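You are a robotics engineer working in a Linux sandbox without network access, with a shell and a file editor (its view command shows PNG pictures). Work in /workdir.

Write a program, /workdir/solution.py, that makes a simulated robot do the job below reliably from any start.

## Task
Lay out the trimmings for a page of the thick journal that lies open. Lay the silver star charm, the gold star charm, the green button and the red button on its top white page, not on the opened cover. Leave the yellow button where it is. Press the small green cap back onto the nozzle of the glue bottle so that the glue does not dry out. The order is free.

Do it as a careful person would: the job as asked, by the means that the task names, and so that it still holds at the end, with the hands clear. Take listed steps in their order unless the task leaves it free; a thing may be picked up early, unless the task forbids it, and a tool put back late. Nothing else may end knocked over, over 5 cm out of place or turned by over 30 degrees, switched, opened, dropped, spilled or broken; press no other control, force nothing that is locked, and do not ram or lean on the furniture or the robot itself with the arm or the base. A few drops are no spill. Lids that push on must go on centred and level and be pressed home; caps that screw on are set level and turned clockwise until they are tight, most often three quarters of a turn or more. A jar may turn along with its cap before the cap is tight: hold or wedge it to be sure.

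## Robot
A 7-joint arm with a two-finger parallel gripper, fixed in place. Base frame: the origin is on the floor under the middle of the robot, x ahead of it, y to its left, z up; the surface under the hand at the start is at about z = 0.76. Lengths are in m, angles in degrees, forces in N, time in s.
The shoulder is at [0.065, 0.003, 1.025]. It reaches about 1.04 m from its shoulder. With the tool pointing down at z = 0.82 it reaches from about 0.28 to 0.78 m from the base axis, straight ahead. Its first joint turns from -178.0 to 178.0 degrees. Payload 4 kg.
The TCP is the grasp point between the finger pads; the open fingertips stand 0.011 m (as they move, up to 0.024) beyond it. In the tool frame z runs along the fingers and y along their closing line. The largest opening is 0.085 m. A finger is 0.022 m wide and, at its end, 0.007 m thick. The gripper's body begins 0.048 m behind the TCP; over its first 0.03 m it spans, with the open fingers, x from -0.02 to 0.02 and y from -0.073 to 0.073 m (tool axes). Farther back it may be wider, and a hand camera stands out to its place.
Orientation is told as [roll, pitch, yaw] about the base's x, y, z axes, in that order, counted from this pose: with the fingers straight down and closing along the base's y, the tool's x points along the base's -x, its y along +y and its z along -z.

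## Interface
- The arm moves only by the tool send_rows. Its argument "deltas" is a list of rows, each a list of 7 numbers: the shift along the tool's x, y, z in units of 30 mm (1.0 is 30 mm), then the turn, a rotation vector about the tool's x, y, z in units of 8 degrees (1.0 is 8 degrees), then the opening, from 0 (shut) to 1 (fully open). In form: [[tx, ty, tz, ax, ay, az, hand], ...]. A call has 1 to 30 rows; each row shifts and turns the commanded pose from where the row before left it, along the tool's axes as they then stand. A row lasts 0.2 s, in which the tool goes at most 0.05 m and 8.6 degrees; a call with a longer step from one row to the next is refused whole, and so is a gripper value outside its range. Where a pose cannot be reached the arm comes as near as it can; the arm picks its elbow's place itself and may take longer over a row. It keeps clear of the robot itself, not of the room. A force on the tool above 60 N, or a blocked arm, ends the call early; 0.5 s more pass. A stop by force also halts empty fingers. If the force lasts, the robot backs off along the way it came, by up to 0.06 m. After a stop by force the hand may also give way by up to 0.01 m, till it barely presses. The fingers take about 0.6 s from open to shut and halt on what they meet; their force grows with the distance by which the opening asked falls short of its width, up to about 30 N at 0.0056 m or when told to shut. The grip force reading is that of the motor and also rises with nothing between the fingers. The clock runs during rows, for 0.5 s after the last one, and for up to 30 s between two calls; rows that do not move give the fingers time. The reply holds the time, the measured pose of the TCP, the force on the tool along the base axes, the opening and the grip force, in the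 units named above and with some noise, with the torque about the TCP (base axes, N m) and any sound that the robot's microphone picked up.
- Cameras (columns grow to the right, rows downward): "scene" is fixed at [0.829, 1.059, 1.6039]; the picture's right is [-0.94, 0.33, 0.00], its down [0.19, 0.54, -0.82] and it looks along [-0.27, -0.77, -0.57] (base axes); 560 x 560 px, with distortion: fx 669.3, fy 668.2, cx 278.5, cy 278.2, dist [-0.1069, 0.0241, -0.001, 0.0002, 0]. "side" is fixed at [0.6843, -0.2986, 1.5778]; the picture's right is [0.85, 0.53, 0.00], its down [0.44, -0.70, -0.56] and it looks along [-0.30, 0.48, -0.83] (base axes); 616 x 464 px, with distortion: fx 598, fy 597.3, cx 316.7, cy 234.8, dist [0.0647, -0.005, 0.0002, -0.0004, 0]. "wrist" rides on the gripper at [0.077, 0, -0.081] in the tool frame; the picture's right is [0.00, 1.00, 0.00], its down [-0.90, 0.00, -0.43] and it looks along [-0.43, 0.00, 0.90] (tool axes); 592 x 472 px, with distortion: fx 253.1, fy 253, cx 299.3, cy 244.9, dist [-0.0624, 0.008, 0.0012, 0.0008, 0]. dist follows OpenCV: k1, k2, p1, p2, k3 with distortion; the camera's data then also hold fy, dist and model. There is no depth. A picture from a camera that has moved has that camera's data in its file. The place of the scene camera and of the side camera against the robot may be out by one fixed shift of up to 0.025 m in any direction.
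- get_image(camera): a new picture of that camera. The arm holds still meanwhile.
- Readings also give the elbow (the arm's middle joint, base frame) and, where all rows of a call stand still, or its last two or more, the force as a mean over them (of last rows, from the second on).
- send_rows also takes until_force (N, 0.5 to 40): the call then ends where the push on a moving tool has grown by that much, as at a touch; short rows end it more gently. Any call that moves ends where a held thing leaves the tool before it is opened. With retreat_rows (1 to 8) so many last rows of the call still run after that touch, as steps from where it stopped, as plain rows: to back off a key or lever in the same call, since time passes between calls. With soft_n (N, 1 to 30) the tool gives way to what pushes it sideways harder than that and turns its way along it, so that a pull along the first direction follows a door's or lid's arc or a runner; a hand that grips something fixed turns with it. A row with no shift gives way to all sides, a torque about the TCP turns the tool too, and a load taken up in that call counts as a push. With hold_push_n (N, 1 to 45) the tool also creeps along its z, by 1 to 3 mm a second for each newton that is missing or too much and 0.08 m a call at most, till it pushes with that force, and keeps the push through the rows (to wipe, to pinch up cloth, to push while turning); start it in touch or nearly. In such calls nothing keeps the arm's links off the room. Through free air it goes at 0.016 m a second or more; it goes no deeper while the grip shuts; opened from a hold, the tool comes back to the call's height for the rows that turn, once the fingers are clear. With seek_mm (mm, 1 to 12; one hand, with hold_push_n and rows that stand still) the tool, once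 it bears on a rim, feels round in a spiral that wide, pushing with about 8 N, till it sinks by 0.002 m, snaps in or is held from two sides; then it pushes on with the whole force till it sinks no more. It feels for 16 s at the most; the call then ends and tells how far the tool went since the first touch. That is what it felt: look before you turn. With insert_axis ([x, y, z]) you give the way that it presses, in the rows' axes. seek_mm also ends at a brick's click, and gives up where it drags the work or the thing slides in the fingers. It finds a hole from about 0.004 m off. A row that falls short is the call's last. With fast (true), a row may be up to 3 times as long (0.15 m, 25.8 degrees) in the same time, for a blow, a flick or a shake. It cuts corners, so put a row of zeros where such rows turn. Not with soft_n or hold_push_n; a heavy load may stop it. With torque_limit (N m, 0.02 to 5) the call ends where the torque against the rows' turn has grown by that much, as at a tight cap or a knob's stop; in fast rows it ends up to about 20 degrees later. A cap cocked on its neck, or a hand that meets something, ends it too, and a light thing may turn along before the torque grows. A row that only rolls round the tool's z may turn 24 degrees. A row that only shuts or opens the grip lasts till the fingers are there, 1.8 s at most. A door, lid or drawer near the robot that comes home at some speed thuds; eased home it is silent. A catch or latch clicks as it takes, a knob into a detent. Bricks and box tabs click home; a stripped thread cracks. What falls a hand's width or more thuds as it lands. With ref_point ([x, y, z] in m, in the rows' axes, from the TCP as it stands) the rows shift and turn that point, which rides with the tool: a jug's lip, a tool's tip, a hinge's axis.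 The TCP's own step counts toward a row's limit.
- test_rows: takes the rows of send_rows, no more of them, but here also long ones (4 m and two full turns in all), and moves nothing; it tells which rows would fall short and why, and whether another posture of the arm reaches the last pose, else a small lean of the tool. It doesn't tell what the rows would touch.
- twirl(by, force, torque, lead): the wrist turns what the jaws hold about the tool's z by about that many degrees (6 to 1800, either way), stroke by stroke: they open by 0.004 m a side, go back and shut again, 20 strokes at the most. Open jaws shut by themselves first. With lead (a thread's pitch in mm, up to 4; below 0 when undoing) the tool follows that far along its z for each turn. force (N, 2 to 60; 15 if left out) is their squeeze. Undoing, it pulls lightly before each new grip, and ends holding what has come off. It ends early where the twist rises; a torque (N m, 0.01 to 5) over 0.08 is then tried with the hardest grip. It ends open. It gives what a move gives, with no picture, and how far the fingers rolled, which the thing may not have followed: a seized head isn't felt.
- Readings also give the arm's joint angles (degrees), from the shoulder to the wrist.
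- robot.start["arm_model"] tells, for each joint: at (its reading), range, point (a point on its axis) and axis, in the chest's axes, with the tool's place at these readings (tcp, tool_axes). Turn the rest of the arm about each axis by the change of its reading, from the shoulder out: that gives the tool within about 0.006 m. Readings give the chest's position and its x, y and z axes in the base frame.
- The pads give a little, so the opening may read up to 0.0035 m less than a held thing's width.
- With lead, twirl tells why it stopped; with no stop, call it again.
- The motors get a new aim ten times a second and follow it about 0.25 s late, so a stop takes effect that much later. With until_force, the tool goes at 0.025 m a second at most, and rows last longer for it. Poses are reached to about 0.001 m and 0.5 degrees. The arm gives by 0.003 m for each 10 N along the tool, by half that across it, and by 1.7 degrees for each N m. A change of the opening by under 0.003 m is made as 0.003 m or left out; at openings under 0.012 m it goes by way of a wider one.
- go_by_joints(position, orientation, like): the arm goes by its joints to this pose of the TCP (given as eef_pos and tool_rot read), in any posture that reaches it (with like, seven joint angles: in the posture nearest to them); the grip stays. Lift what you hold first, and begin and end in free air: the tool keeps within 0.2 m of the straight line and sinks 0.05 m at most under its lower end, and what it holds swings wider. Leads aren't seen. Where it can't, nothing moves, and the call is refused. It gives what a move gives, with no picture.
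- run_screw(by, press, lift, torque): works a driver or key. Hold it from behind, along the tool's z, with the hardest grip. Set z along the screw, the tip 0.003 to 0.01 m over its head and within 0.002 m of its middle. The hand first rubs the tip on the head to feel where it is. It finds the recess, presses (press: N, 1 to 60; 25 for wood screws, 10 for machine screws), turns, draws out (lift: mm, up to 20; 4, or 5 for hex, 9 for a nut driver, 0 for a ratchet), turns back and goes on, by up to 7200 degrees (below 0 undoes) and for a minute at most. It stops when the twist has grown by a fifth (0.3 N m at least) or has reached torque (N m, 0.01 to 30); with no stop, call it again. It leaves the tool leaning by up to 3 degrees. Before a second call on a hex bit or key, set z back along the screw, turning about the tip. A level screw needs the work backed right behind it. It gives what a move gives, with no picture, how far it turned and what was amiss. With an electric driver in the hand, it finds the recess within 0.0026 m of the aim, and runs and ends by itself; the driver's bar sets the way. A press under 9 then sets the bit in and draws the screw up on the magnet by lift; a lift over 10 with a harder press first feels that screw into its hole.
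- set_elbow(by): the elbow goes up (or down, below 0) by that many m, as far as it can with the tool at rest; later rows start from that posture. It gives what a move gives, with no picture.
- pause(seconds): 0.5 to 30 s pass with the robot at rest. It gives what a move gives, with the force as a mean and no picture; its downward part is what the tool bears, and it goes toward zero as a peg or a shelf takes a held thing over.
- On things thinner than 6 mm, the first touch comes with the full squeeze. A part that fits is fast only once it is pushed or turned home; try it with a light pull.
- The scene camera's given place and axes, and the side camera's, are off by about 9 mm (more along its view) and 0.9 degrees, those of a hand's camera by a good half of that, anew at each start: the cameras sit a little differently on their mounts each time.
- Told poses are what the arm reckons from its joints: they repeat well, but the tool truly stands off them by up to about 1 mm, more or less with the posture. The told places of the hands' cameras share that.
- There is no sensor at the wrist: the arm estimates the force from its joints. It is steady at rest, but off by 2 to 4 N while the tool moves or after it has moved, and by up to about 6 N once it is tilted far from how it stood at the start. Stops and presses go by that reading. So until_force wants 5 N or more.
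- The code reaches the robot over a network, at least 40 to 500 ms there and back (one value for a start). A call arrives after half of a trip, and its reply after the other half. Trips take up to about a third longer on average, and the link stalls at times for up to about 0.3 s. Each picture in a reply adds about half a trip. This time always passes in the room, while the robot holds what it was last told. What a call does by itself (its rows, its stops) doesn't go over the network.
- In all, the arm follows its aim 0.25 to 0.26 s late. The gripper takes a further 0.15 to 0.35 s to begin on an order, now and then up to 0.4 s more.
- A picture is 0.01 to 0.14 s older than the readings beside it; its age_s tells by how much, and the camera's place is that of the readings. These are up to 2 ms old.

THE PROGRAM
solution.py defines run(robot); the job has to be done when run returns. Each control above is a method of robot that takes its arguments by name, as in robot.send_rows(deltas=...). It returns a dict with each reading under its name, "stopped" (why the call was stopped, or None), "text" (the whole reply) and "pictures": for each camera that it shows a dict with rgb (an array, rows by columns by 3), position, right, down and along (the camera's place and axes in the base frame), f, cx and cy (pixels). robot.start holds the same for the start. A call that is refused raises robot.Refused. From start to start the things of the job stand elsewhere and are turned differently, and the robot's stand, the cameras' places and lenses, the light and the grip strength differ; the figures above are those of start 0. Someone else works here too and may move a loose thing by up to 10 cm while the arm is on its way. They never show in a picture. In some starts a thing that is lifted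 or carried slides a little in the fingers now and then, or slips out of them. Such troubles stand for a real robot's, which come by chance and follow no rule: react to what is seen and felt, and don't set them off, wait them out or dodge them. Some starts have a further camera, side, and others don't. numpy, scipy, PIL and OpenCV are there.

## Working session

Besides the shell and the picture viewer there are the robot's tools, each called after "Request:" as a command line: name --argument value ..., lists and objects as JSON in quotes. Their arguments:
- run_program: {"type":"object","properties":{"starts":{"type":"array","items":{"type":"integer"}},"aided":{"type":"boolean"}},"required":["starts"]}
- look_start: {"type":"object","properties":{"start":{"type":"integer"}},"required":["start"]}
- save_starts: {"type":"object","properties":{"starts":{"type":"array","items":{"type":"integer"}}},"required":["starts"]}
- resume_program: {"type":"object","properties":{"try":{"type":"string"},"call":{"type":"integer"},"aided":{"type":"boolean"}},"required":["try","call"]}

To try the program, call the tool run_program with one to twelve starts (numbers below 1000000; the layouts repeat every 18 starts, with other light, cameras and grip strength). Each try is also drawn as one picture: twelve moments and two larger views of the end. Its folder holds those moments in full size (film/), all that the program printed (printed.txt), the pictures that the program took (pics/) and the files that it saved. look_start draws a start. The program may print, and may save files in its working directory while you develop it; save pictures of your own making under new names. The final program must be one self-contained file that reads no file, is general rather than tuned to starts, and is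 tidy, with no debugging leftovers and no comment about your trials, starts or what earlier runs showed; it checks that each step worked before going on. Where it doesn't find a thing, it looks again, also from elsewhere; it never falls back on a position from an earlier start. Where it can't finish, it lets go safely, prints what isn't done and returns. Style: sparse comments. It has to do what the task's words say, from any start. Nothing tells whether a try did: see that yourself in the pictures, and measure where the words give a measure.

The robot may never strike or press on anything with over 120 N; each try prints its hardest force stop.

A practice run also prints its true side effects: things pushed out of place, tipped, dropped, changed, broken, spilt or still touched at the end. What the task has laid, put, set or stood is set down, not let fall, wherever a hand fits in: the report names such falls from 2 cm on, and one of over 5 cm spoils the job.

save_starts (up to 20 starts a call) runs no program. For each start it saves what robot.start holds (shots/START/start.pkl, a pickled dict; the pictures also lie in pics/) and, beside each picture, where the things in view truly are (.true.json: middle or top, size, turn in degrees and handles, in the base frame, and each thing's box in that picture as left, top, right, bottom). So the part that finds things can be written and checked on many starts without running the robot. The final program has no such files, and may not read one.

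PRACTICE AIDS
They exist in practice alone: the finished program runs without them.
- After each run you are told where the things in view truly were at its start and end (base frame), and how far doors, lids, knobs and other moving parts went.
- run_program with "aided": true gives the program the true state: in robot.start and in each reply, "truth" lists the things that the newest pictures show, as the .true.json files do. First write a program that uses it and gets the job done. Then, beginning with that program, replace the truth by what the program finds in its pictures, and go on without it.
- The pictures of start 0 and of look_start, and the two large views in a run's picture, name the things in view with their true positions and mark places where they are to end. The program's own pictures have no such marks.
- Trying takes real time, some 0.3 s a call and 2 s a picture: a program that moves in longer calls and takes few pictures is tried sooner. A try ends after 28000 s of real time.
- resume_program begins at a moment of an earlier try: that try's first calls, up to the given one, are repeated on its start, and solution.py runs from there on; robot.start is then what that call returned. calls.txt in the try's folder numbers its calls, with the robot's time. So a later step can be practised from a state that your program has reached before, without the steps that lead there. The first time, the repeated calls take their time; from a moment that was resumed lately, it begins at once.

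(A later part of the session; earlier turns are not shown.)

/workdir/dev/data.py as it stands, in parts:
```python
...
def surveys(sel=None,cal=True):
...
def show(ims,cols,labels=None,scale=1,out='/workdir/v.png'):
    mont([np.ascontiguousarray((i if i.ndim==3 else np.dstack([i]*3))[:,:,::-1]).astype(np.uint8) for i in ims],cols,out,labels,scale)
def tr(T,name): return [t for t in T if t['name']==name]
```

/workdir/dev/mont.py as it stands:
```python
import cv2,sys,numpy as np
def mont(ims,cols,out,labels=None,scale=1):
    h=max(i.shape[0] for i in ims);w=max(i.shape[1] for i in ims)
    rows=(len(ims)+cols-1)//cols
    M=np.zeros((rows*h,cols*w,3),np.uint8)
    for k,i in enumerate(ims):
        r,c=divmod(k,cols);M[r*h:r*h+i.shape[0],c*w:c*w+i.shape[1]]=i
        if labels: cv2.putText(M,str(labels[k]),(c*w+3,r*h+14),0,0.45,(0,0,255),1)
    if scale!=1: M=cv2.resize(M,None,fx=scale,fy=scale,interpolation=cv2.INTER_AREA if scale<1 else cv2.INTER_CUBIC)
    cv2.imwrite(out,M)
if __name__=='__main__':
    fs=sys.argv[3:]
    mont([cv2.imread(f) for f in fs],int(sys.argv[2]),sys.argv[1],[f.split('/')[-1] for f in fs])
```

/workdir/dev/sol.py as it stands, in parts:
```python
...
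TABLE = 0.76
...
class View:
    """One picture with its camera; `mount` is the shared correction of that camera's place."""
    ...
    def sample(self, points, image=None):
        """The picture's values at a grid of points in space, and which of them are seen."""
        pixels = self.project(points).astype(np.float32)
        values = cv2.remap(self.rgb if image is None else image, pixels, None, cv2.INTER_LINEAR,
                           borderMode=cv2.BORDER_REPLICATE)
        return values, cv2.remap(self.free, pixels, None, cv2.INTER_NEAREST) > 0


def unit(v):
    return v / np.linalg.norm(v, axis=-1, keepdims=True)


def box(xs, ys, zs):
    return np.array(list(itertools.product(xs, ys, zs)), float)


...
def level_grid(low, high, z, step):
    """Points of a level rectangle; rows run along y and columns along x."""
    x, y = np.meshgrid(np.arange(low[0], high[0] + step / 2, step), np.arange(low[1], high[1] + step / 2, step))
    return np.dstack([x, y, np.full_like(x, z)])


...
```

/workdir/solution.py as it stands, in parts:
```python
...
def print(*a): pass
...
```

View /workdir/v.png

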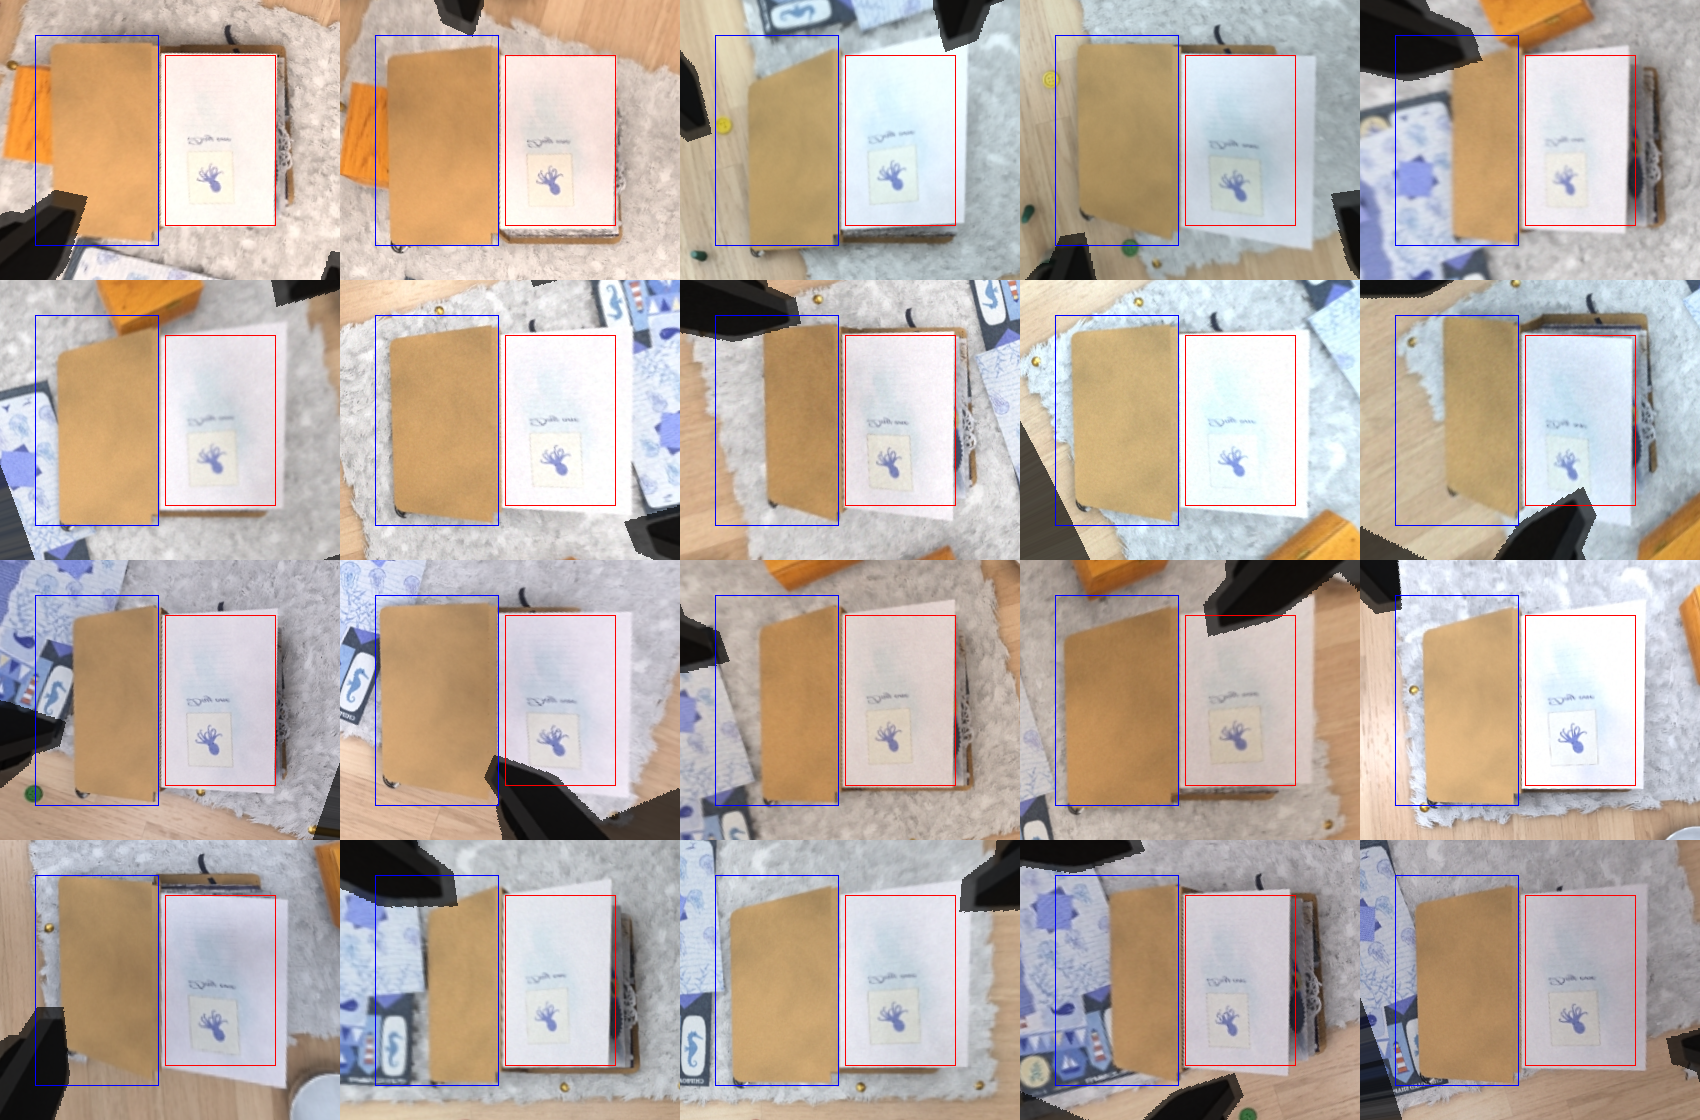

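```bash
cd /workdir; cat > src/e_page.py <<'E'


# ---------------------------------------------------------------- table and journal

SPINE_Z, PAGE_Z = 0.825, 0.822
PAGE_HALF = np.array([0.056, 0.086])


def wood_colour(views):
    """The usual colour of the table in front of the robot."""
    grid = level_grid((0.3, -0.3), (0.52, 0.45), TABLE, 0.01)
    return np.median(np.concatenate([rgb[seen] for rgb, seen in (v.sample(grid) for v in views)]), 0)


def against_wood(rgb, wood):
    """Brightness, blueness and greenness as logarithms, all zero for the table's wood."""
    r, g, b = np.moveaxis(np.log((cv2.GaussianBlur(np.float32(rgb), (0, 0), 0.8) + 3) / (wood + 3)), -1, 0)
    return r, b - r, g - r - 0.45 * (b - r)


def bare_table(views, wood, grid):
    """Where on a grid at table level any view shows plain wood."""
    bare = np.zeros(grid.shape[:2], bool)
    for view in views:
        rgb, seen = view.sample(grid)
        light, blue, green = against_wood(rgb, wood)
        near = np.linalg.norm(grid - view.at, axis=2) < 0.55
        bare |= seen & near & (light > -0.7) & (np.abs(blue + 0.02) < 0.14) & (np.abs(green) < 0.06)
    return bare


def page_frame(page):
    """Axes of the page on the level: from the spine to the free edge, and along the spine."""
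    c, s = np.cos(page["turn"]), np.sin(page["turn"])
    return np.array([[c, s, 0.0], [-s, c, 0.0]])


def on_page(page, at, margin=0.0):
    return bool((np.abs(page_frame(page) @ (at - page["at"])) < PAGE_HALF - margin).all()) and at[2] > PAGE_Z - 0.012


def find_page(views, wood, low, high):
    """The white page, by the strip of kraft cover that adjoins it along the spine."""
    step = 0.002
    grid = level_grid(np.subtract(low, 0.16), np.add(high, 0.16), SPINE_Z, step)
    maps = np.zeros((*grid.shape[:2], 3), np.float32)
    for view in views:
        rgb, seen = view.sample(grid)
        light, blue, green = against_wood(rgb, wood)
        kraft = np.clip(2 - np.abs(blue + 0.34) / 0.09, 0, 1) * (np.abs(green - 0.06) < 0.09) * (light > -0.7)
        white = np.clip((blue - 0.1) / 0.1, 0, 1) * (light > -0.35)
        slant = np.linalg.norm(grid - view.at, axis=2) / (view.at[2] - SPINE_Z)
        maps += np.dstack([kraft, white, np.ones_like(kraft)]) * (seen * (slant < 1.7) / slant ** 4)[:, :, None]
    known = maps[:, :, 2:] > 0
    maps = np.float32(np.dstack([maps[:, :, :2] / np.maximum(maps[:, :, 2:], 1e-6), known]))

    def patch(u, w):
        return box(np.arange(*u, 0.004), np.arange(w[0], w[1] + 0.001, 0.004), (0,))[:, :2]

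    cover, sheet = patch((-0.1, -0.063), (-0.096, 0.096)), patch((-0.056, 0.04), (-0.08, 0.08))
    rim = np.r_[patch((-0.06, -0.05), (-0.08, 0.08)), patch((-0.1, -0.063), (0.1, 0.12)),
                patch((-0.1, -0.063), (-0.12, -0.1))]
    parts = ((cover, 0, 0.6), (sheet, 1, 0.4), (rim, 0, -0.6))

    def scores(poses):
        c, s = np.cos(poses[:, 2:]), np.sin(poses[:, 2:])
        total = 0
        for points, channel, weight in parts:
            x = poses[:, :1] + c * points[:, 0] - s * points[:, 1] - grid[0, 0, 0]
            y = poses[:, 1:2] + s * points[:, 0] + c * points[:, 1] - grid[0, 0, 1]
            values = cv2.remap(maps, np.float32(x / step), np.float32(y / step), cv2.INTER_LINEAR).mean(1)
            total = total + weight * values[:, channel] / np.maximum(values[:, 2], 0.75)
        return total

    places = level_grid(low, high, 0, 0.012).reshape(-1, 3)
    places = places[cv2.remap(cv2.blur(maps[:, :, 1], (35, 35)), np.float32((places[None, :, :2] - grid[0, 0, :2]) / step),
                              None, cv2.INTER_NEAREST)[0] > 0.4]
    if not len(places):
        return None
    tries = [places + (0, 0, turn) for turn in np.radians(np.arange(0, 360, 10))]
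    best = max((poses[scores(poses).argmax()] for poses in tries), key=lambda pose: scores(pose[None])[0])
    around = box(*[(-2, -1, 0, 1, 2)] * 3) * (1, 1, 15)
    for size in (0.004, 0.004, 0.002, 0.001):
        values = scores(best + around * size)
        best = best + size * around[values > values.max() - 0.004].mean(0)
    return dict(at=np.array([*best[:2], PAGE_Z]), turn=best[2], score=float(values.max()))
E
cat > dev/t_p2.py <<'E'
from data import *
import time
ims=[]
lo,hi=np.array([0.3,-0.5]),np.array([0.95,0.6])
for s,d,V,T in surveys():
    pg=tr(T,"journal's first page")[0]; c=np.array(pg['top']); a=np.radians(pg['yaw'])
    wood=S.wood_colour(V); o=[]
    for vs,l,h in ((V,lo,hi),(V[:9],lo,hi),(V[10:11],c[:2]-0.1,c[:2]+0.1),(V[11:12],c[:2]-0.1,c[:2]+0.1),(V[2:5],lo,hi)):
        t0=time.time(); f=S.find_page(vs,wood,l,h)
        o.append('None' if f is None else f"{f['score']:.2f} {(S.page_frame(f)@(f['at']-c)*1000).round()} {(np.degrees(f['turn']-a)+180)%360-180:.0f} {time.time()-t0:.1f}s")
    print(s,wood,' | '.join(o))
    g=S.level_grid((0.2,-0.5),(0.8,0.65),0.76,0.002)
    b=S.bare_table(V,wood,g); im=np.dstack([b*255]*3).astype(np.uint8)
    for t in T:
        if t['name'] in('star charm','button','glue cap','glue bottle'): cv2.circle(im,tuple(((np.array(t['centre'][:2])-(0.2,-0.5))/0.002).astype(int).tolist()),10,(255,0,0),1)
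    ims.append(im)
show(ims,6,list(range(18,36)))
E
cd dev; python t_p2.py
```

```text
18 [233. 187. 147.] 0.97 [-2.  3.] 0 5.3s | 0.98 [-0.  3.] 1 4.5s | 0.98 [-2.  4.] 1 0.6s | 0.98 [-2.  2.] 1 0.5s | 0.46 [ 500. -236.] 139 2.5s
19 [181. 166. 141.] 0.95 [-1.  5.] 0 4.9s | 0.96 [-2.  5.] -0 3.7s | 0.96 [-1.  4.] -0 0.7s | 0.95 [-1.  7.] 0 0.7s | 0.46 [220. -76.] -102 1.7s
20 [229. 191. 159.] 0.97 [-0.  1.] 1 6.3s | 0.98 [ 0. -1.] 0 4.9s | 0.98 [-0.  2.] 1 0.7s | 0.98 [-1.  1.] 1 0.7s | 0.46 [ 471. -214.] 84 2.5s
21 [207. 176. 146.] 0.95 [-1.  7.] 0 5.7s | 0.95 [-1. 10.] -0 4.2s | 0.96 [-2.  7.] 1 0.6s | 0.95 [-1.  4.] 1 0.6s | 0.69 [257. -42.] 179 2.1s
22 [219. 187. 156.] 0.96 [ 1. -0.] -0 5.3s | 0.96 [ 1. -2.] -0 4.3s | 0.97 [1. 5.] -0 0.5s | 0.97 [-0.  5.] -1 0.5s | 0.46 [ 434. -186.] 16 2.2s
23 [210. 177. 146.] 0.96 [-0.  0.] -0 4.9s | 0.96 [-0.  1.] -0 3.5s | 0.95 [1. 2.] -0 0.5s | 0.97 [0. 3.] -0 0.5s | 0.44 [ 552. -211.] -35 1.8s
24 [214. 183. 150.] 0.95 [-1. -2.] -0 6.6s | 0.95 [-1. -5.] -0 5.0s | 0.97 [-1.  2.] -0 0.5s | 0.96 [-2.  2.] -0 0.5s | 0.46 [ 431. -173.] 14 2.1s
25 [207. 194. 171.] 0.96 [-1. -1.] -0 5.7s | 0.95 [-2. -3.] 0 4.4s | 0.97 [-1.  4.] -0 0.7s | 0.96 [-2.  3.] -1 0.7s | 0.43 [ 503. -224.] -7 2.2s
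26 [201. 172. 150.] 0.95 [-1.  6.] 0 6.8s | 0.94 [-1.  8.] 0 5.5s | 0.98 [-1.  4.] -0 0.6s | 0.96 [-1.  3.] 0 0.7s | 0.64 [279.  12.] 179 2.5s
27 [192. 162. 136.] 0.97 [-0.  1.] -0 5.4s | 0.87 [ 1. -7.] -0 4.5s | 0.99 [-0.  2.] -0 0.7s | 0.98 [-0.  0.] -0 0.7s | 0.44 [571.   7.] 62 2.4s
28 [206. 180. 148.] 0.96 [-2. -1.] -0 6.5s | 0.96 [-2. -4.] -1 5.5s | 0.97 [-1.  2.] -0 0.7s | 0.97 [-3.  3.] -0 0.7s | 0.45 [ 433. -182.] 16 2.7s
29 [203. 164. 128.] 0.96 [-0.  5.] -0 6.2s | 0.96 [-0.  8.] -0 4.7s | 0.97 [-1.  3.] 0 0.6s | 0.96 [-0.  2.] 0 0.7s | 0.44 [583.   5.] 169 2.3s
30 [216. 187. 155.] 0.94 [-1.  1.] 0 5.9s | 0.95 [-2.  0.] 1 4.1s | 0.97 [-1.  3.] 0 0.7s | 0.97 [-1.  4.] 0 0.7s | 0.44 [531.  69.] -62 2.1s
31 [212. 187. 166.] 0.95 [-1.  3.] -0 6.2s | 0.94 [-1.  3.] -0 4.1s | 0.99 [-0.  5.] -1 0.6s | 0.96 [-0.  5.] -0 0.6s | 0.49 [245. -83.] -108 2.0s
32 [187. 168. 145.] 0.96 [-0. -2.] 0 8.6s | 0.96 [-1. -2.] 0 7.6s | 0.97 [-0.  0.] 0 1.1s | 0.97 [0. 2.] -0 1.0s | 0.45 [-360.  -23.] 142 3.2s
33 [194. 170. 144.] 0.94 [-2.  6.] -0 11.3s | 0.94 [-2. 10.] -0 7.3s | 0.95 [-1.  3.] 1 1.0s | 0.94 [-1.  3.] 0 1.0s | 0.56 [275.  68.] 171 2.6s
34 [213. 181. 149.] 0.96 [ 0. -1.] -0 11.8s | 0.96 [-0. -4.] -0 10.1s | 0.98 [1. 0.] -0 1.4s | 0.97 [0. 1.] -0 1.5s | 0.44 [ 529. -201.] 22 4.5s
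35 [187. 157. 135.] 0.96 [-0.  6.] -0 12.4s | 0.95 [-0.  8.] -0 9.6s | 0.91 [0. 1.] -1 1.4s | 0.96 [0. 1.] -0 1.3s | 0.64 [257. -11.] 176 3.9s
```

View /workdir/v.png

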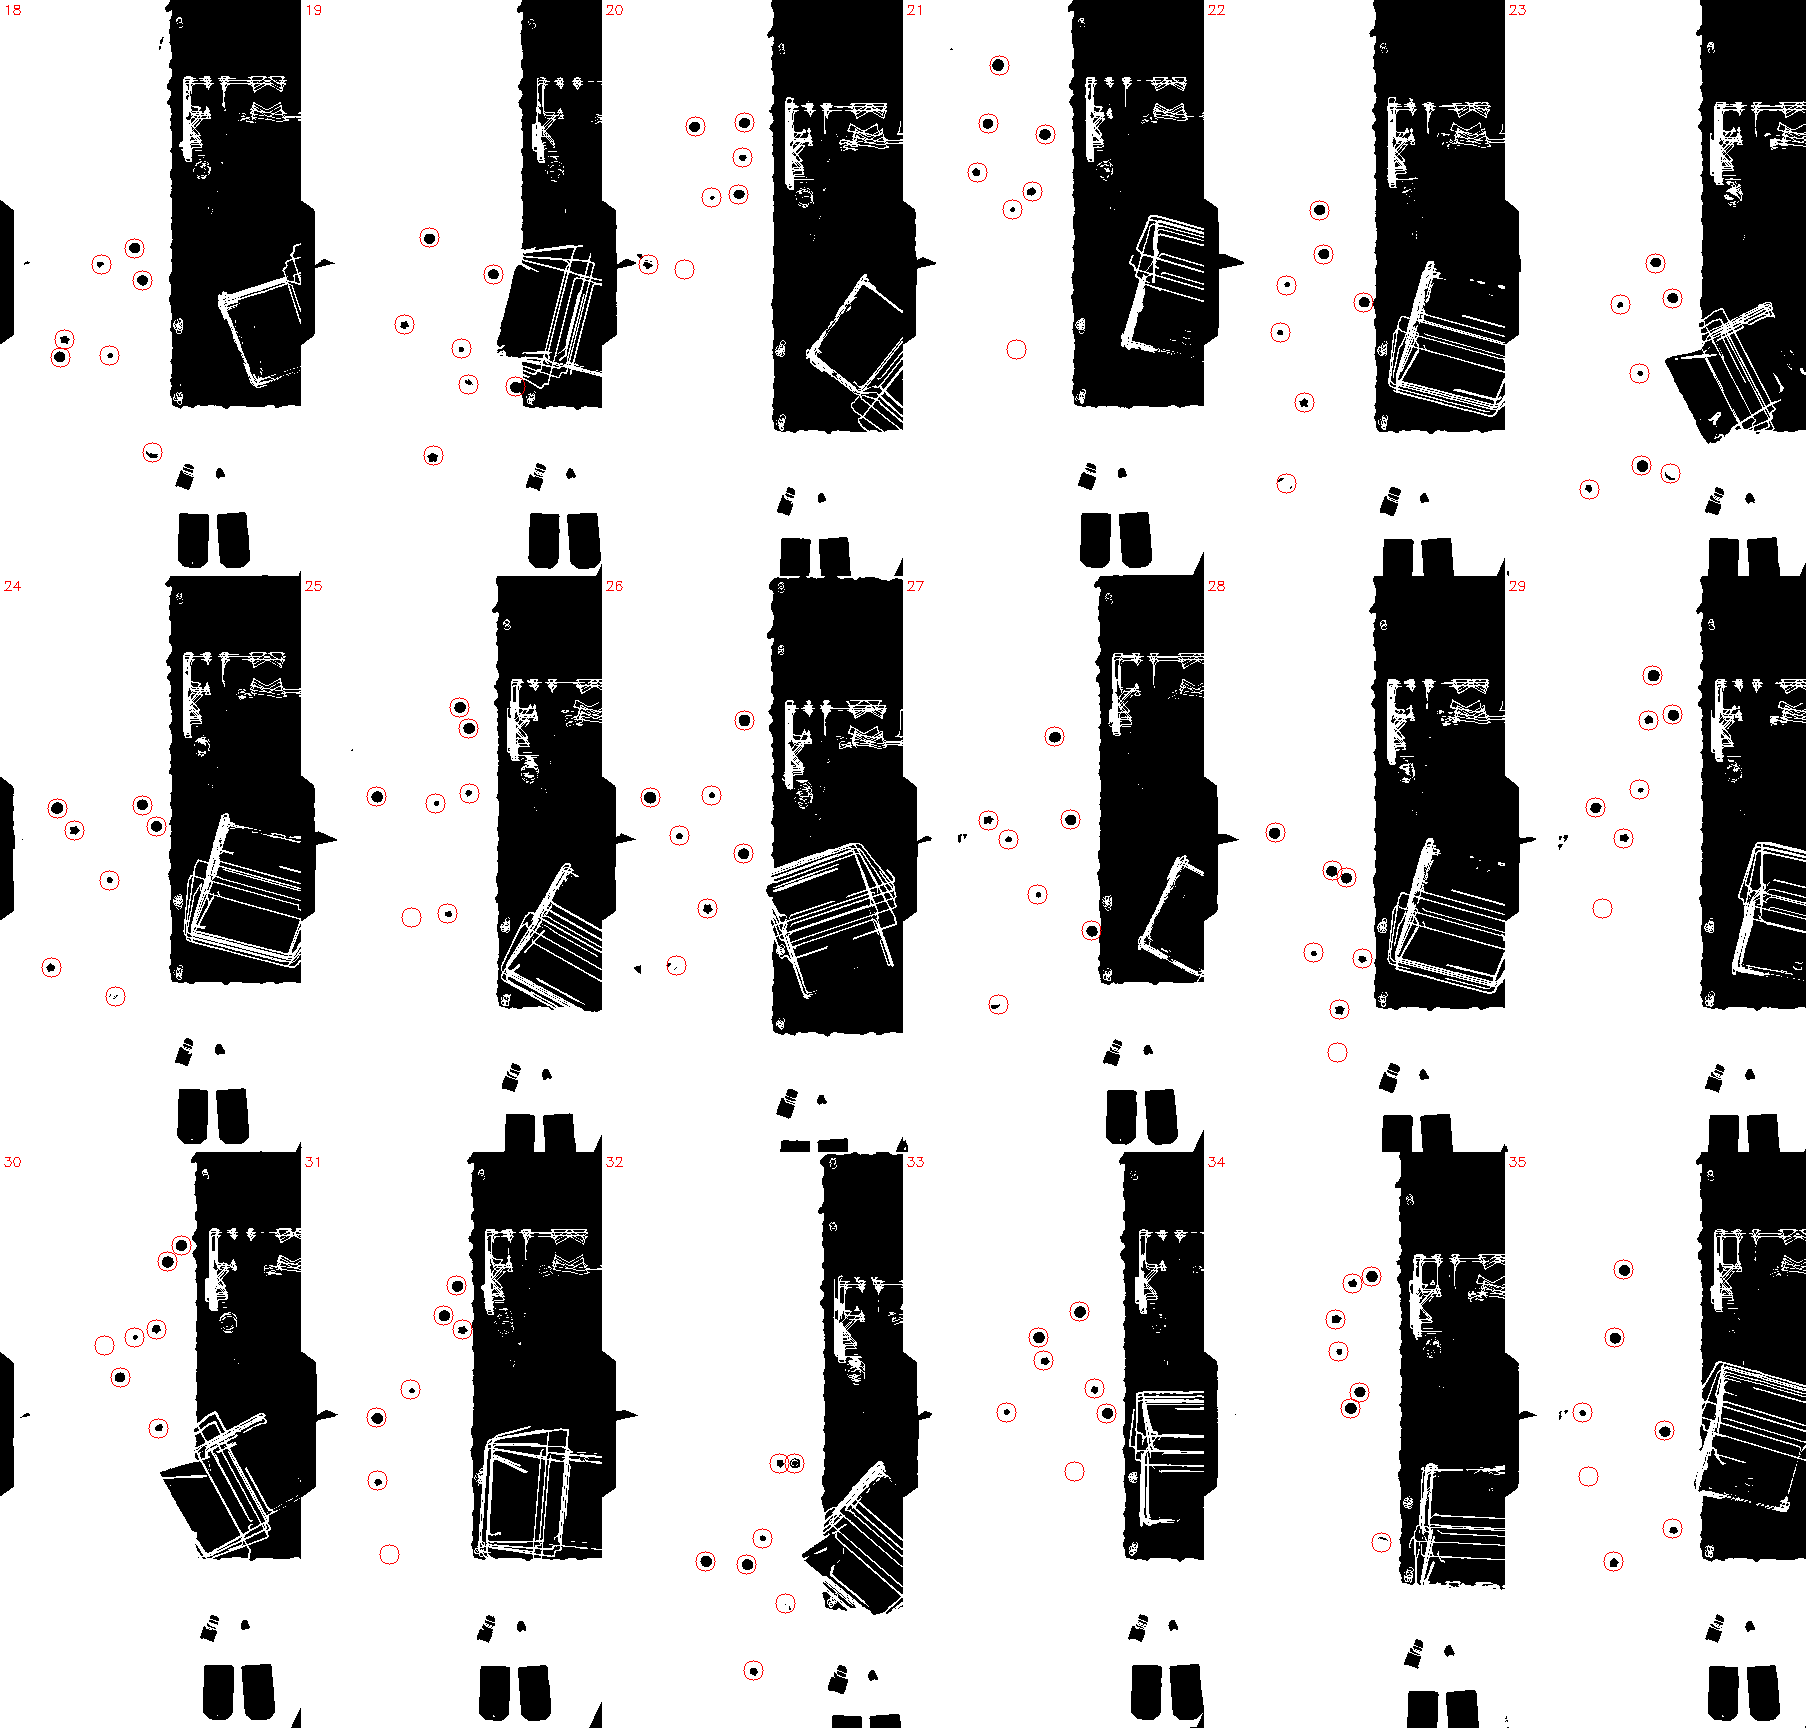

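```bash
cd /workdir; cat > dev/t_4.py <<'E'
from data import *
L=pickle.load(open('/workdir/runs/004_start1/log.pkl','rb'))
ims=[];lab=[]
for r in L:
    if 'wrist' in r['pictures']:
        ims.append(r['pictures']['wrist']['rgb'][170:410,180:420]); lab.append(r.get('tag'))
show(ims,5,lab,1.5)
E
cd dev; python t_4.py; cat ../runs/004_start1/printed.txt | cut -c1-330 | tail -40; cat ../runs/004_start1/calls.txt | tail -5 | cut -c1-300
```

```text
move [0.7484 0.1038 0.9144] err [-0.5 -0.6 -0.1] [-3.9, 15.1, 179.4] F [-0.3, -0.4, -1.4] w 0.0285 0.1 t 39.3 None
     T {'name': "journal's first page", 'top': [0.773, 0.151, 0.825], 'yaw': 14.0}
     T {'name': 'button', 'centre': [0.771, 0.111, 0.827], 'yaw': -141.0, 'tilt': 3, 'foot_top_z': [0.824, 0.829]}
     T {'name': 'button', 'centre': [0.629, 0.273, 0.762], 'yaw': 90.0, 'tilt': 0, 'foot_top_z': [0.76, 0.764]}
     T {'name': 'first journal insert', 'centre': [0.767, 0.149, 0.82], 'now': 2.7}
     T {'name': 'button', 'centre': [0.585, 0.048, 0.762], 'yaw': -90.0, 'tilt': 0, 'foot_top_z': [0.76, 0.764]}
move [0.6 0.1 1. ] err [ 0.2 -0.6 -0.7] [-0.3, 0.2, -179.9] F [-0.3, -0.5, -0.7] w 0.0285 0.0 t 40.9 None
move [0.52  0.198 1.   ] err [ 0.8 -0.1 -0.2] [0.0, -0.1, -160.0] F [-0.5, 1.4, -3.1] w 0.0251 0.0 t 43.0 None
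move [0.52  0.198 0.83 ] err [-0.3  0.1  0.3] [0.0, -0.1, -160.1] F [1.2, -0.2, -0.7] w 0.0257 0.1 t 45.3 None
move [0.52  0.198 0.789] err [-0.2  0.   0.3] [0.0, -0.1, -160.1] F [2.3, -0.2, 2.4] w 0.0251 0.1 t 46.9 None
hand 0.0 [0.5198 0.1979 0.7894] 0.0115 33.1 [2.3, -0.2, 2.4] 48.2
move [0.52  0.198 1.   ] err [-1.2  0.3  0.4] [-0.1, 0.1, -160.0] F [1.4, -0.2, 0.6] w 0.0115 33.0 t 50.0 None
     T {'name': 'glue cap', 'centre': [0.519, 0.199, 0.982], 'yaw': -91.0, 'tilt': 0, 'foot_top_z': [0.971, 0.993]}
move [0.535 0.268 0.975] err [ 0.3 -0.1 -0.7] [0.2, 0.0, -159.7] F [-0.2, -1.4, 1.9] w 0.0115 32.5 t 51.0 None
     T {'name': 'glue bottle', 'centre': [0.535, 0.268, 0.845], 'yaw': -75.0, 'tilt': 0, 'foot_top_z': [0.76, 0.93]}
     T {'name': 'glue cap', 'centre': [0.535, 0.268, 0.955], 'yaw': -90.0, 'tilt': 0, 'foot_top_z': [0.945, 0.966]}
move [0.535 0.268 0.962] err [0.  0.3 0.2] [0.1, 0.1, -160.1] F [0.2, -0.2, 0.6] w 0.0115 32.3 t 51.9 None
move [0.535 0.268 0.93 ] err [ 0.1 -0.1 12.3] [-0.2, 0.1, -160.1] F [-0.7, -0.2, -1.0] w 0.0115 32.5 t 55.5 stopped in row 15: the force on the tool changed by as much as was asked; the commanded pose now lies on the row's line, as far along as the tool got
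['chest axes: [[1.0, 0.0, 0.0], [0.0, 1.0, 0.0], [0.0, 0.0, 1.0]]', "stopped in row 15: the force on the tool changed by as much as was asked; the commanded pose now lies on the row's line, as far along as the tool got"]
     T {'name': 'glue bottle', 'centre': [0.535, 0.268, 0.845], 'yaw': -75.0, 'tilt': 0, 'foot_top_z': [0.76, 0.93]}
     T {'name': 'glue cap', 'centre': [0.535, 0.268, 0.924], 'yaw': -91.0, 'tilt': 0, 'foot_top_z': [0.913, 0.934]}
still {'hold_push_n': 8} [0.5357 0.2687 0.9422] [-1.6, -0.6, 7.4] 0.0115 None 58.2 ['chest position: [-0.0002, -0.0001, 1.0248]', 'chest axes: [[1.0, 0.0, 0.0002], [0.0, 1.0, 0.0001], [-0.0002, -0.0001, 1.0]]']
     T {'name': 'glue bottle', 'centre': [0.535, 0.268, 0.845], 'yaw': -75.0, 'tilt': 0, 'foot_top_z': [0.76, 0.93]}
     T {'name': 'glue cap', 'centre': [0.536, 0.269, 0.923], 'yaw': -91.0, 'tilt': 1, 'foot_top_z': [0.913, 0.934]}
still {'hold_push_n': 15} [0.5367 0.2687 0.9413] [-2.8, -1.3, 14.8] 0.0115 None 60.8 ['chest position: [-0.0003, -0.0002, 1.0248]', 'chest axes: [[1.0, 0.0, 0.0003], [0.0, 1.0, 0.0002], [-0.0003, -0.0002, 1.0]]', 'heard: snap']
     T {'name': 'glue bottle', 'centre': [0.536, 0.269, 0.845], 'yaw': -75.0, 'tilt': 1, 'foot_top_z': [0.76, 0.93]}
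     T {'name': 'glue cap', 'centre': [0.537, 0.269, 0.922], 'yaw': -91.0, 'tilt': 1, 'foot_top_z': [0.912, 0.933]}
still {'hold_push_n': 25} [0.5376 0.2693 0.9413] [-2.8, -2.4, 24.9] 0.0115 None 63.4 ['chest position: [-0.0005, -0.0003, 1.0248]', 'chest axes: [[1.0, 0.0, 0.0005], [0.0, 1.0, 0.0003], [-0.0005, -0.0003, 1.0]]']
     T {'name': 'glue bottle', 'centre': [0.537, 0.269, 0.845], 'yaw': -75.0, 'tilt': 1, 'foot_top_z': [0.76, 0.931]}
     T {'name': 'glue cap', 'centre': [0.538, 0.27, 0.922], 'yaw': -91.0, 'tilt': 0, 'foot_top_z': [0.912, 0.933]}
still {'hold_push_n': 35} [0.5391 0.2707 0.9406] [-3.4, -2.3, 35.9] 0.0121 None 66.1 ['chest position: [-0.0007, -0.0004, 1.0247]', 'chest axes: [[1.0, 0.0, 0.0007], [0.0, 1.0, 0.0004], [-0.0007, -0.0004, 1.0]]']
     T {'name': 'glue bottle', 'centre': [0.538, 0.27, 0.845], 'yaw': -75.0, 'tilt': 2, 'foot_top_z': [0.76, 0.931]}
     T {'name': 'glue cap', 'centre': [0.54, 0.272, 0.923], 'yaw': -92.0, 'tilt': 2, 'foot_top_z': [0.912, 0.934]}
still {'hold_push_n': 45} [0.5407 0.271  0.9283] [-2.2, -4.7, 44.8] 0.0133 None 68.7 ['chest position: [-0.0008, -0.0005, 1.0247]', 'chest axes: [[1.0, 0.0, 0.0009], [0.0, 1.0, 0.0005], [-0.0009, -0.0005, 1.0]]']
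     T {'name': 'glue bottle', 'centre': [0.538, 0.27, 0.845], 'yaw': -75.0, 'tilt': 2, 'foot_top_z': [0.759, 0.931]}
     T {'name': 'glue cap', 'centre': [0.54, 0.271, 0.922], 'yaw': -93.0, 'tilt': 1, 'foot_top_z': [0.911, 0.933]}
hand 0.3 [0.5415 0.2712 0.9298] 0.026 0.1 [1.1, -1.8, -0.1] 70.8
move [0.535 0.268 0.99 ] err [ -4.8  -2.3 -32.8] [0.0, -2.1, -159.6] F [1.1, 0.1, -1.2] w 0.026 0.1 t 71.7 None
     T {'name': 'glue bottle', 'centre': [0.537, 0.269, 0.845], 'yaw': -75.0, 'tilt': 0, 'foot_top_z': [0.76, 0.93]}
     T {'name': 'glue cap', 'centre': [0.537, 0.269, 0.924], 'yaw': -92.0, 'tilt': 0, 'foot_top_z': [0.913, 0.934]}
66 70.8 s send_rows
67 71.7 s send_rows
68 71.8 s get_image
69 71.9 s get_image
70 72.0 s get_image
```

View /workdir/v.png

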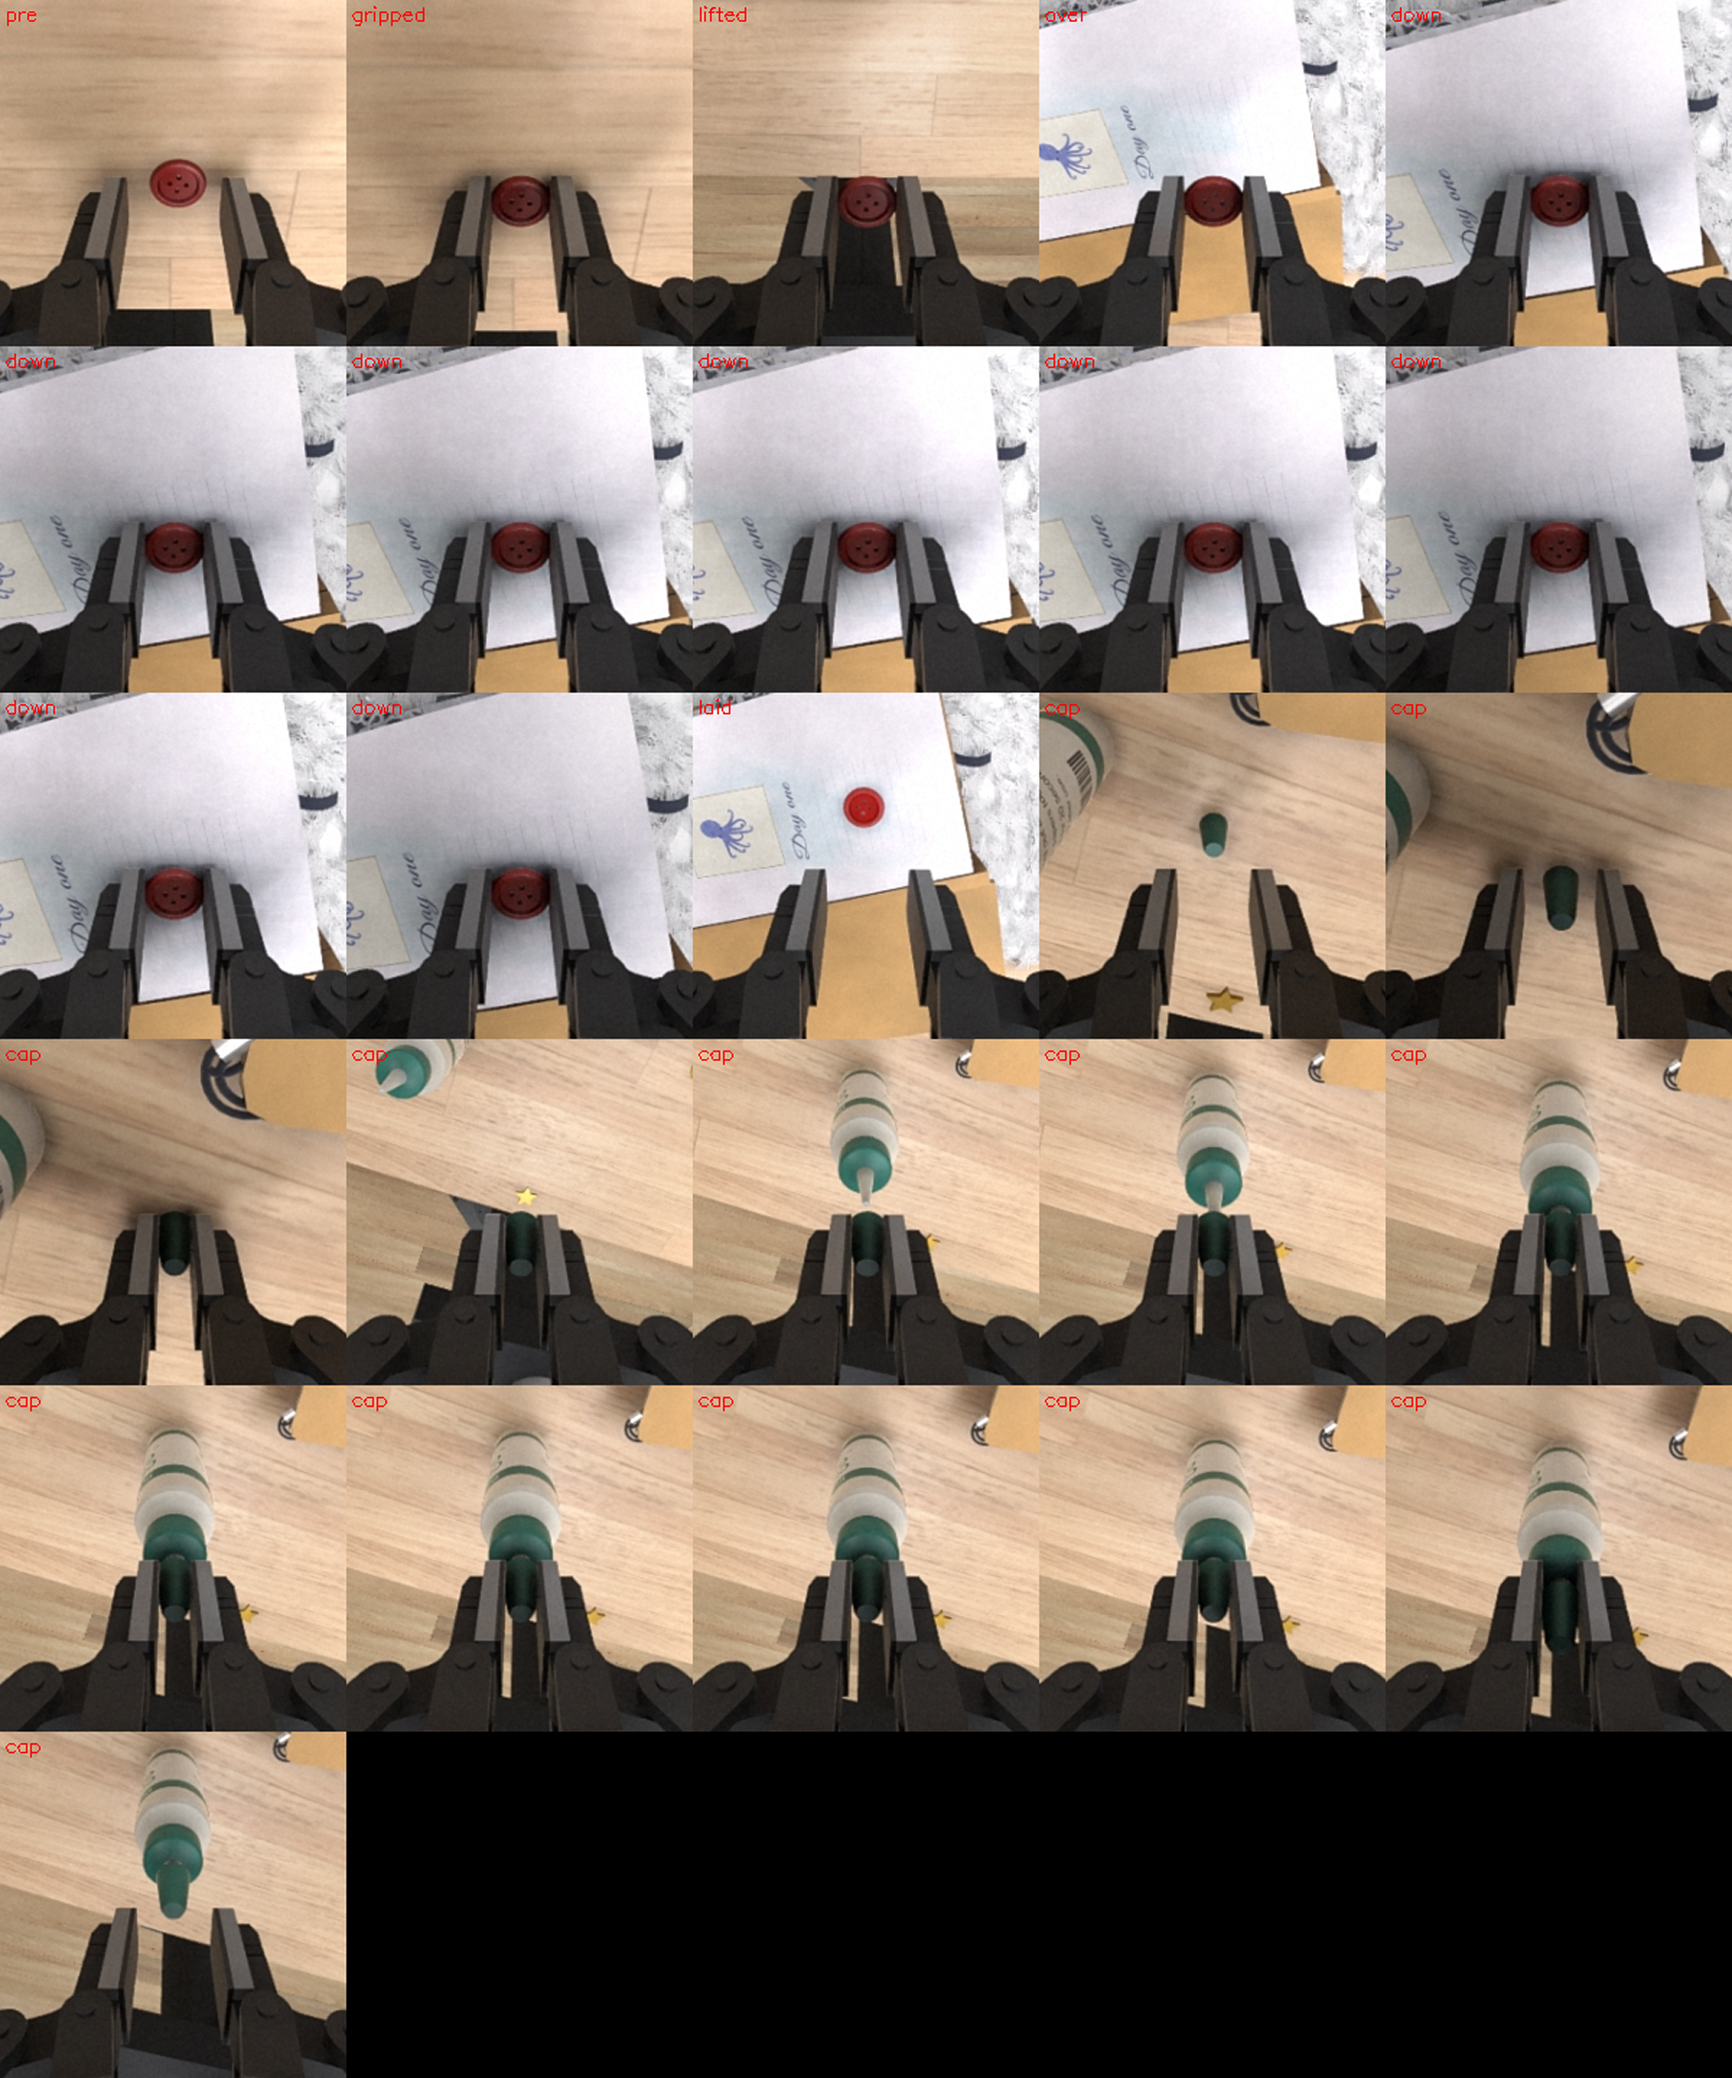

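```bash
cd /workdir; cat > src/f_arm.py <<'E'


# ---------------------------------------------------------------- arm

SHOULDER = np.array([0.06, 0.0, 1.025])
HAND_LENGTH, NEAREST, FARTHEST = 0.3095, 0.245, 0.718
HIGH = 1.05


class Trouble(Exception):
    """A step did not work out."""


def orientation(turn, lean):
    """Tool axes with the camera's side toward `turn` and the fingertips leaning that way by `lean`."""
    return Rotation.from_euler("yz", [-lean, turn], degrees=True).as_matrix() @ np.diag([1.0, -1.0, -1.0])


def bearing(at):
    return float(np.degrees(np.arctan2(at[1] - SHOULDER[1], at[0] - SHOULDER[0])))


def wrapped(angle, period=360.0):
    return (angle + period / 2) % period - period / 2


def stretch(at, axes):
    """How far the wrist is from the shoulder."""
    return np.linalg.norm(at - HAND_LENGTH * axes[:, 2] - SHOULDER, axis=-1)


def hover_over(at, axes, z=HIGH):
    """The place at height z that is nearest to being over `at` and within reach."""
    wrist = np.array([at[0], at[1], z]) - HAND_LENGTH * axes[:, 2] - SHOULDER
    excess = np.hypot(*wrist[:2]) - np.sqrt(max((FARTHEST - 0.01) ** 2 - wrist[2] ** 2, 0.01))
    return np.array([*(at[:2] - max(excess, 0) * unit(wrist[:2])), z])


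class Arm:
    def __init__(self, robot):
        self.robot, self.reading = robot, robot.start
        self.opening, self.holding = 0.0865, False
        self.mount = np.zeros(6)

    @property
    def at(self):
        return np.array(self.reading["eef_pos"], float)

    @property
    def axes(self):
        return Rotation.from_euler("xyz", self.reading["tool_rot"], degrees=True).as_matrix() @ np.diag([-1.0, 1.0, -1.0])

    @property
    def width(self):
        return self.reading["grip_width"]

    @property
    def turn(self):
        turn = np.degrees(np.arctan2(self.axes[0, 1], -self.axes[1, 1]))
        expected = bearing(self.at) + self.reading["joint angles"][6]
        return expected + wrapped(turn - expected)

    @property
    def lean(self):
        return np.degrees(np.arctan2(self.axes[2, 0], -self.axes[2, 2]))

    def rows(self, stops, step=0.045):
        """Rows that lead along straight lines through stops of (place, turn, lean)."""
        rows, at, axes, angles = [], self.at, self.axes, np.array([self.turn, self.lean])
        for goal, *goal_angles in stops:
            change = goal_angles - angles
            count = int(max(np.linalg.norm(goal - at) / step, np.linalg.norm(change) / 7.5)) + 1
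            for i in range(1, count + 1):
                ahead = orientation(*(angles + change * i / count))
                twist = Rotation.from_matrix(axes.T @ ahead).as_rotvec(degrees=True)
                rows.append([*map(float, np.r_[(goal - at) @ axes / count / 0.03, twist / 8]), self.opening / 0.0865])
                axes = ahead
            at, angles = goal, angles + change
        return rows

    def send(self, rows, **options):
        for first in range(0, len(rows), 30):
            self.reading = self.robot.send_rows(deltas=rows[first:first + 30], **options)
            if self.holding and self.width < 0.004:
                self.holding = False
                raise Trouble("it slipped from the fingers")
            if self.reading["stopped"]:
                return True
        return False

    def move(self, goal, turn=None, lean=None, within=0.004, step=0.045):
        stop = (np.asarray(goal, float), self.turn if turn is None else turn, self.lean if lean is None else lean)
        for _ in range(3):
            if self.send(self.rows([stop], step)) and np.linalg.norm(self.reading["force"]) > 20:
                raise Trouble("the hand met something")
            miss = np.linalg.norm(self.at - stop[0]) + 0.001 * max(abs(self.turn - stop[1]) + abs(self.lean - stop[2]) - 1, 0)
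            if miss < within:
                return
        if miss > max(within, 0.004):
            raise Trouble("the arm fell short")

    def feel_down(self, lowest):
        """Sink until something is touched; tells whether it was."""
        goal = np.array([*self.at[:2], lowest])
        return self.send(self.rows([(goal, self.turn, self.lean)], 0.004), until_force=6)

    def grip(self, opening):
        self.opening, self.holding = opening, False
        self.send([[0.0] * 6 + [opening / 0.0865]] * 2)

    def unfold(self):
        """Take up a plain posture with the elbow up, from which rows reach the whole table."""
        at = np.array([0.5, 0.1, HIGH + 0.03])
        self.reading = self.robot.go_by_joints(position=at.tolist(), orientation=[0, 0, -180],
                                               like=[bearing(at), 20, 0, 85, 0, 75, -bearing(at)])

    def look(self):
        picture = self.robot.get_image(camera="wrist")["pictures"]["wrist"]
        return View(picture, self.mount, (self.at, self.axes), self.width)
E
cat src/*.py > solution.py; cat >> solution.py <<'E'
def run(robot):
    a=Arm(robot); a.unfold()
    def t(stops):
        r=robot.test_rows(deltas=a.rows(stops,0.1)); print({k:v for k,v in r.items() if k in('text','stopped') or k not in robot.start})
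    t([(np.array([0.3,0.0,1.05]),0,0),(np.array([0.3,0.0,0.784]),0,0)])
    t([(np.array([0.28,0.0,1.05]),0,0),(np.array([0.28,0.0,0.784]),0,0)])
    t([(np.array([0.3,0.0,1.05]),150,0),(np.array([0.3,0.0,0.784]),150,0)])
    t([(np.array([0.26,0.0,1.05]),150,12),(np.array([0.26,0.0,0.784]),150,12)])
    t([(np.array([0.55,0.3,1.05]),31,84),(np.array([0.55,0.3,0.92]),31,84)])
    t([(np.array([0.35,0.15,1.05]),100,84),(np.array([0.35,0.15,0.92]),100,84)])
    a.move([0.45,0.1,1.05],170,0); print(a.reading['joint angles'],a.turn,a.lean,a.at)
    a.move([0.45,0.1,1.05],-150,0); print(a.reading['joint angles'],a.turn,a.lean,a.at)
    a.move([0.55,0.3,1.05],31,84); print(a.reading['joint angles'],a.turn,a.lean,a.at)
    a.move([0.35,0.15,1.05],100,84); print(a.reading['joint angles'],a.turn,a.lean,a.at)
    a.move([0.45,0.1,1.05],0,0); print(a.reading['joint angles'],a.turn,a.lean,a.at,a.reading['time'])
E
```

```text
(no output)
```

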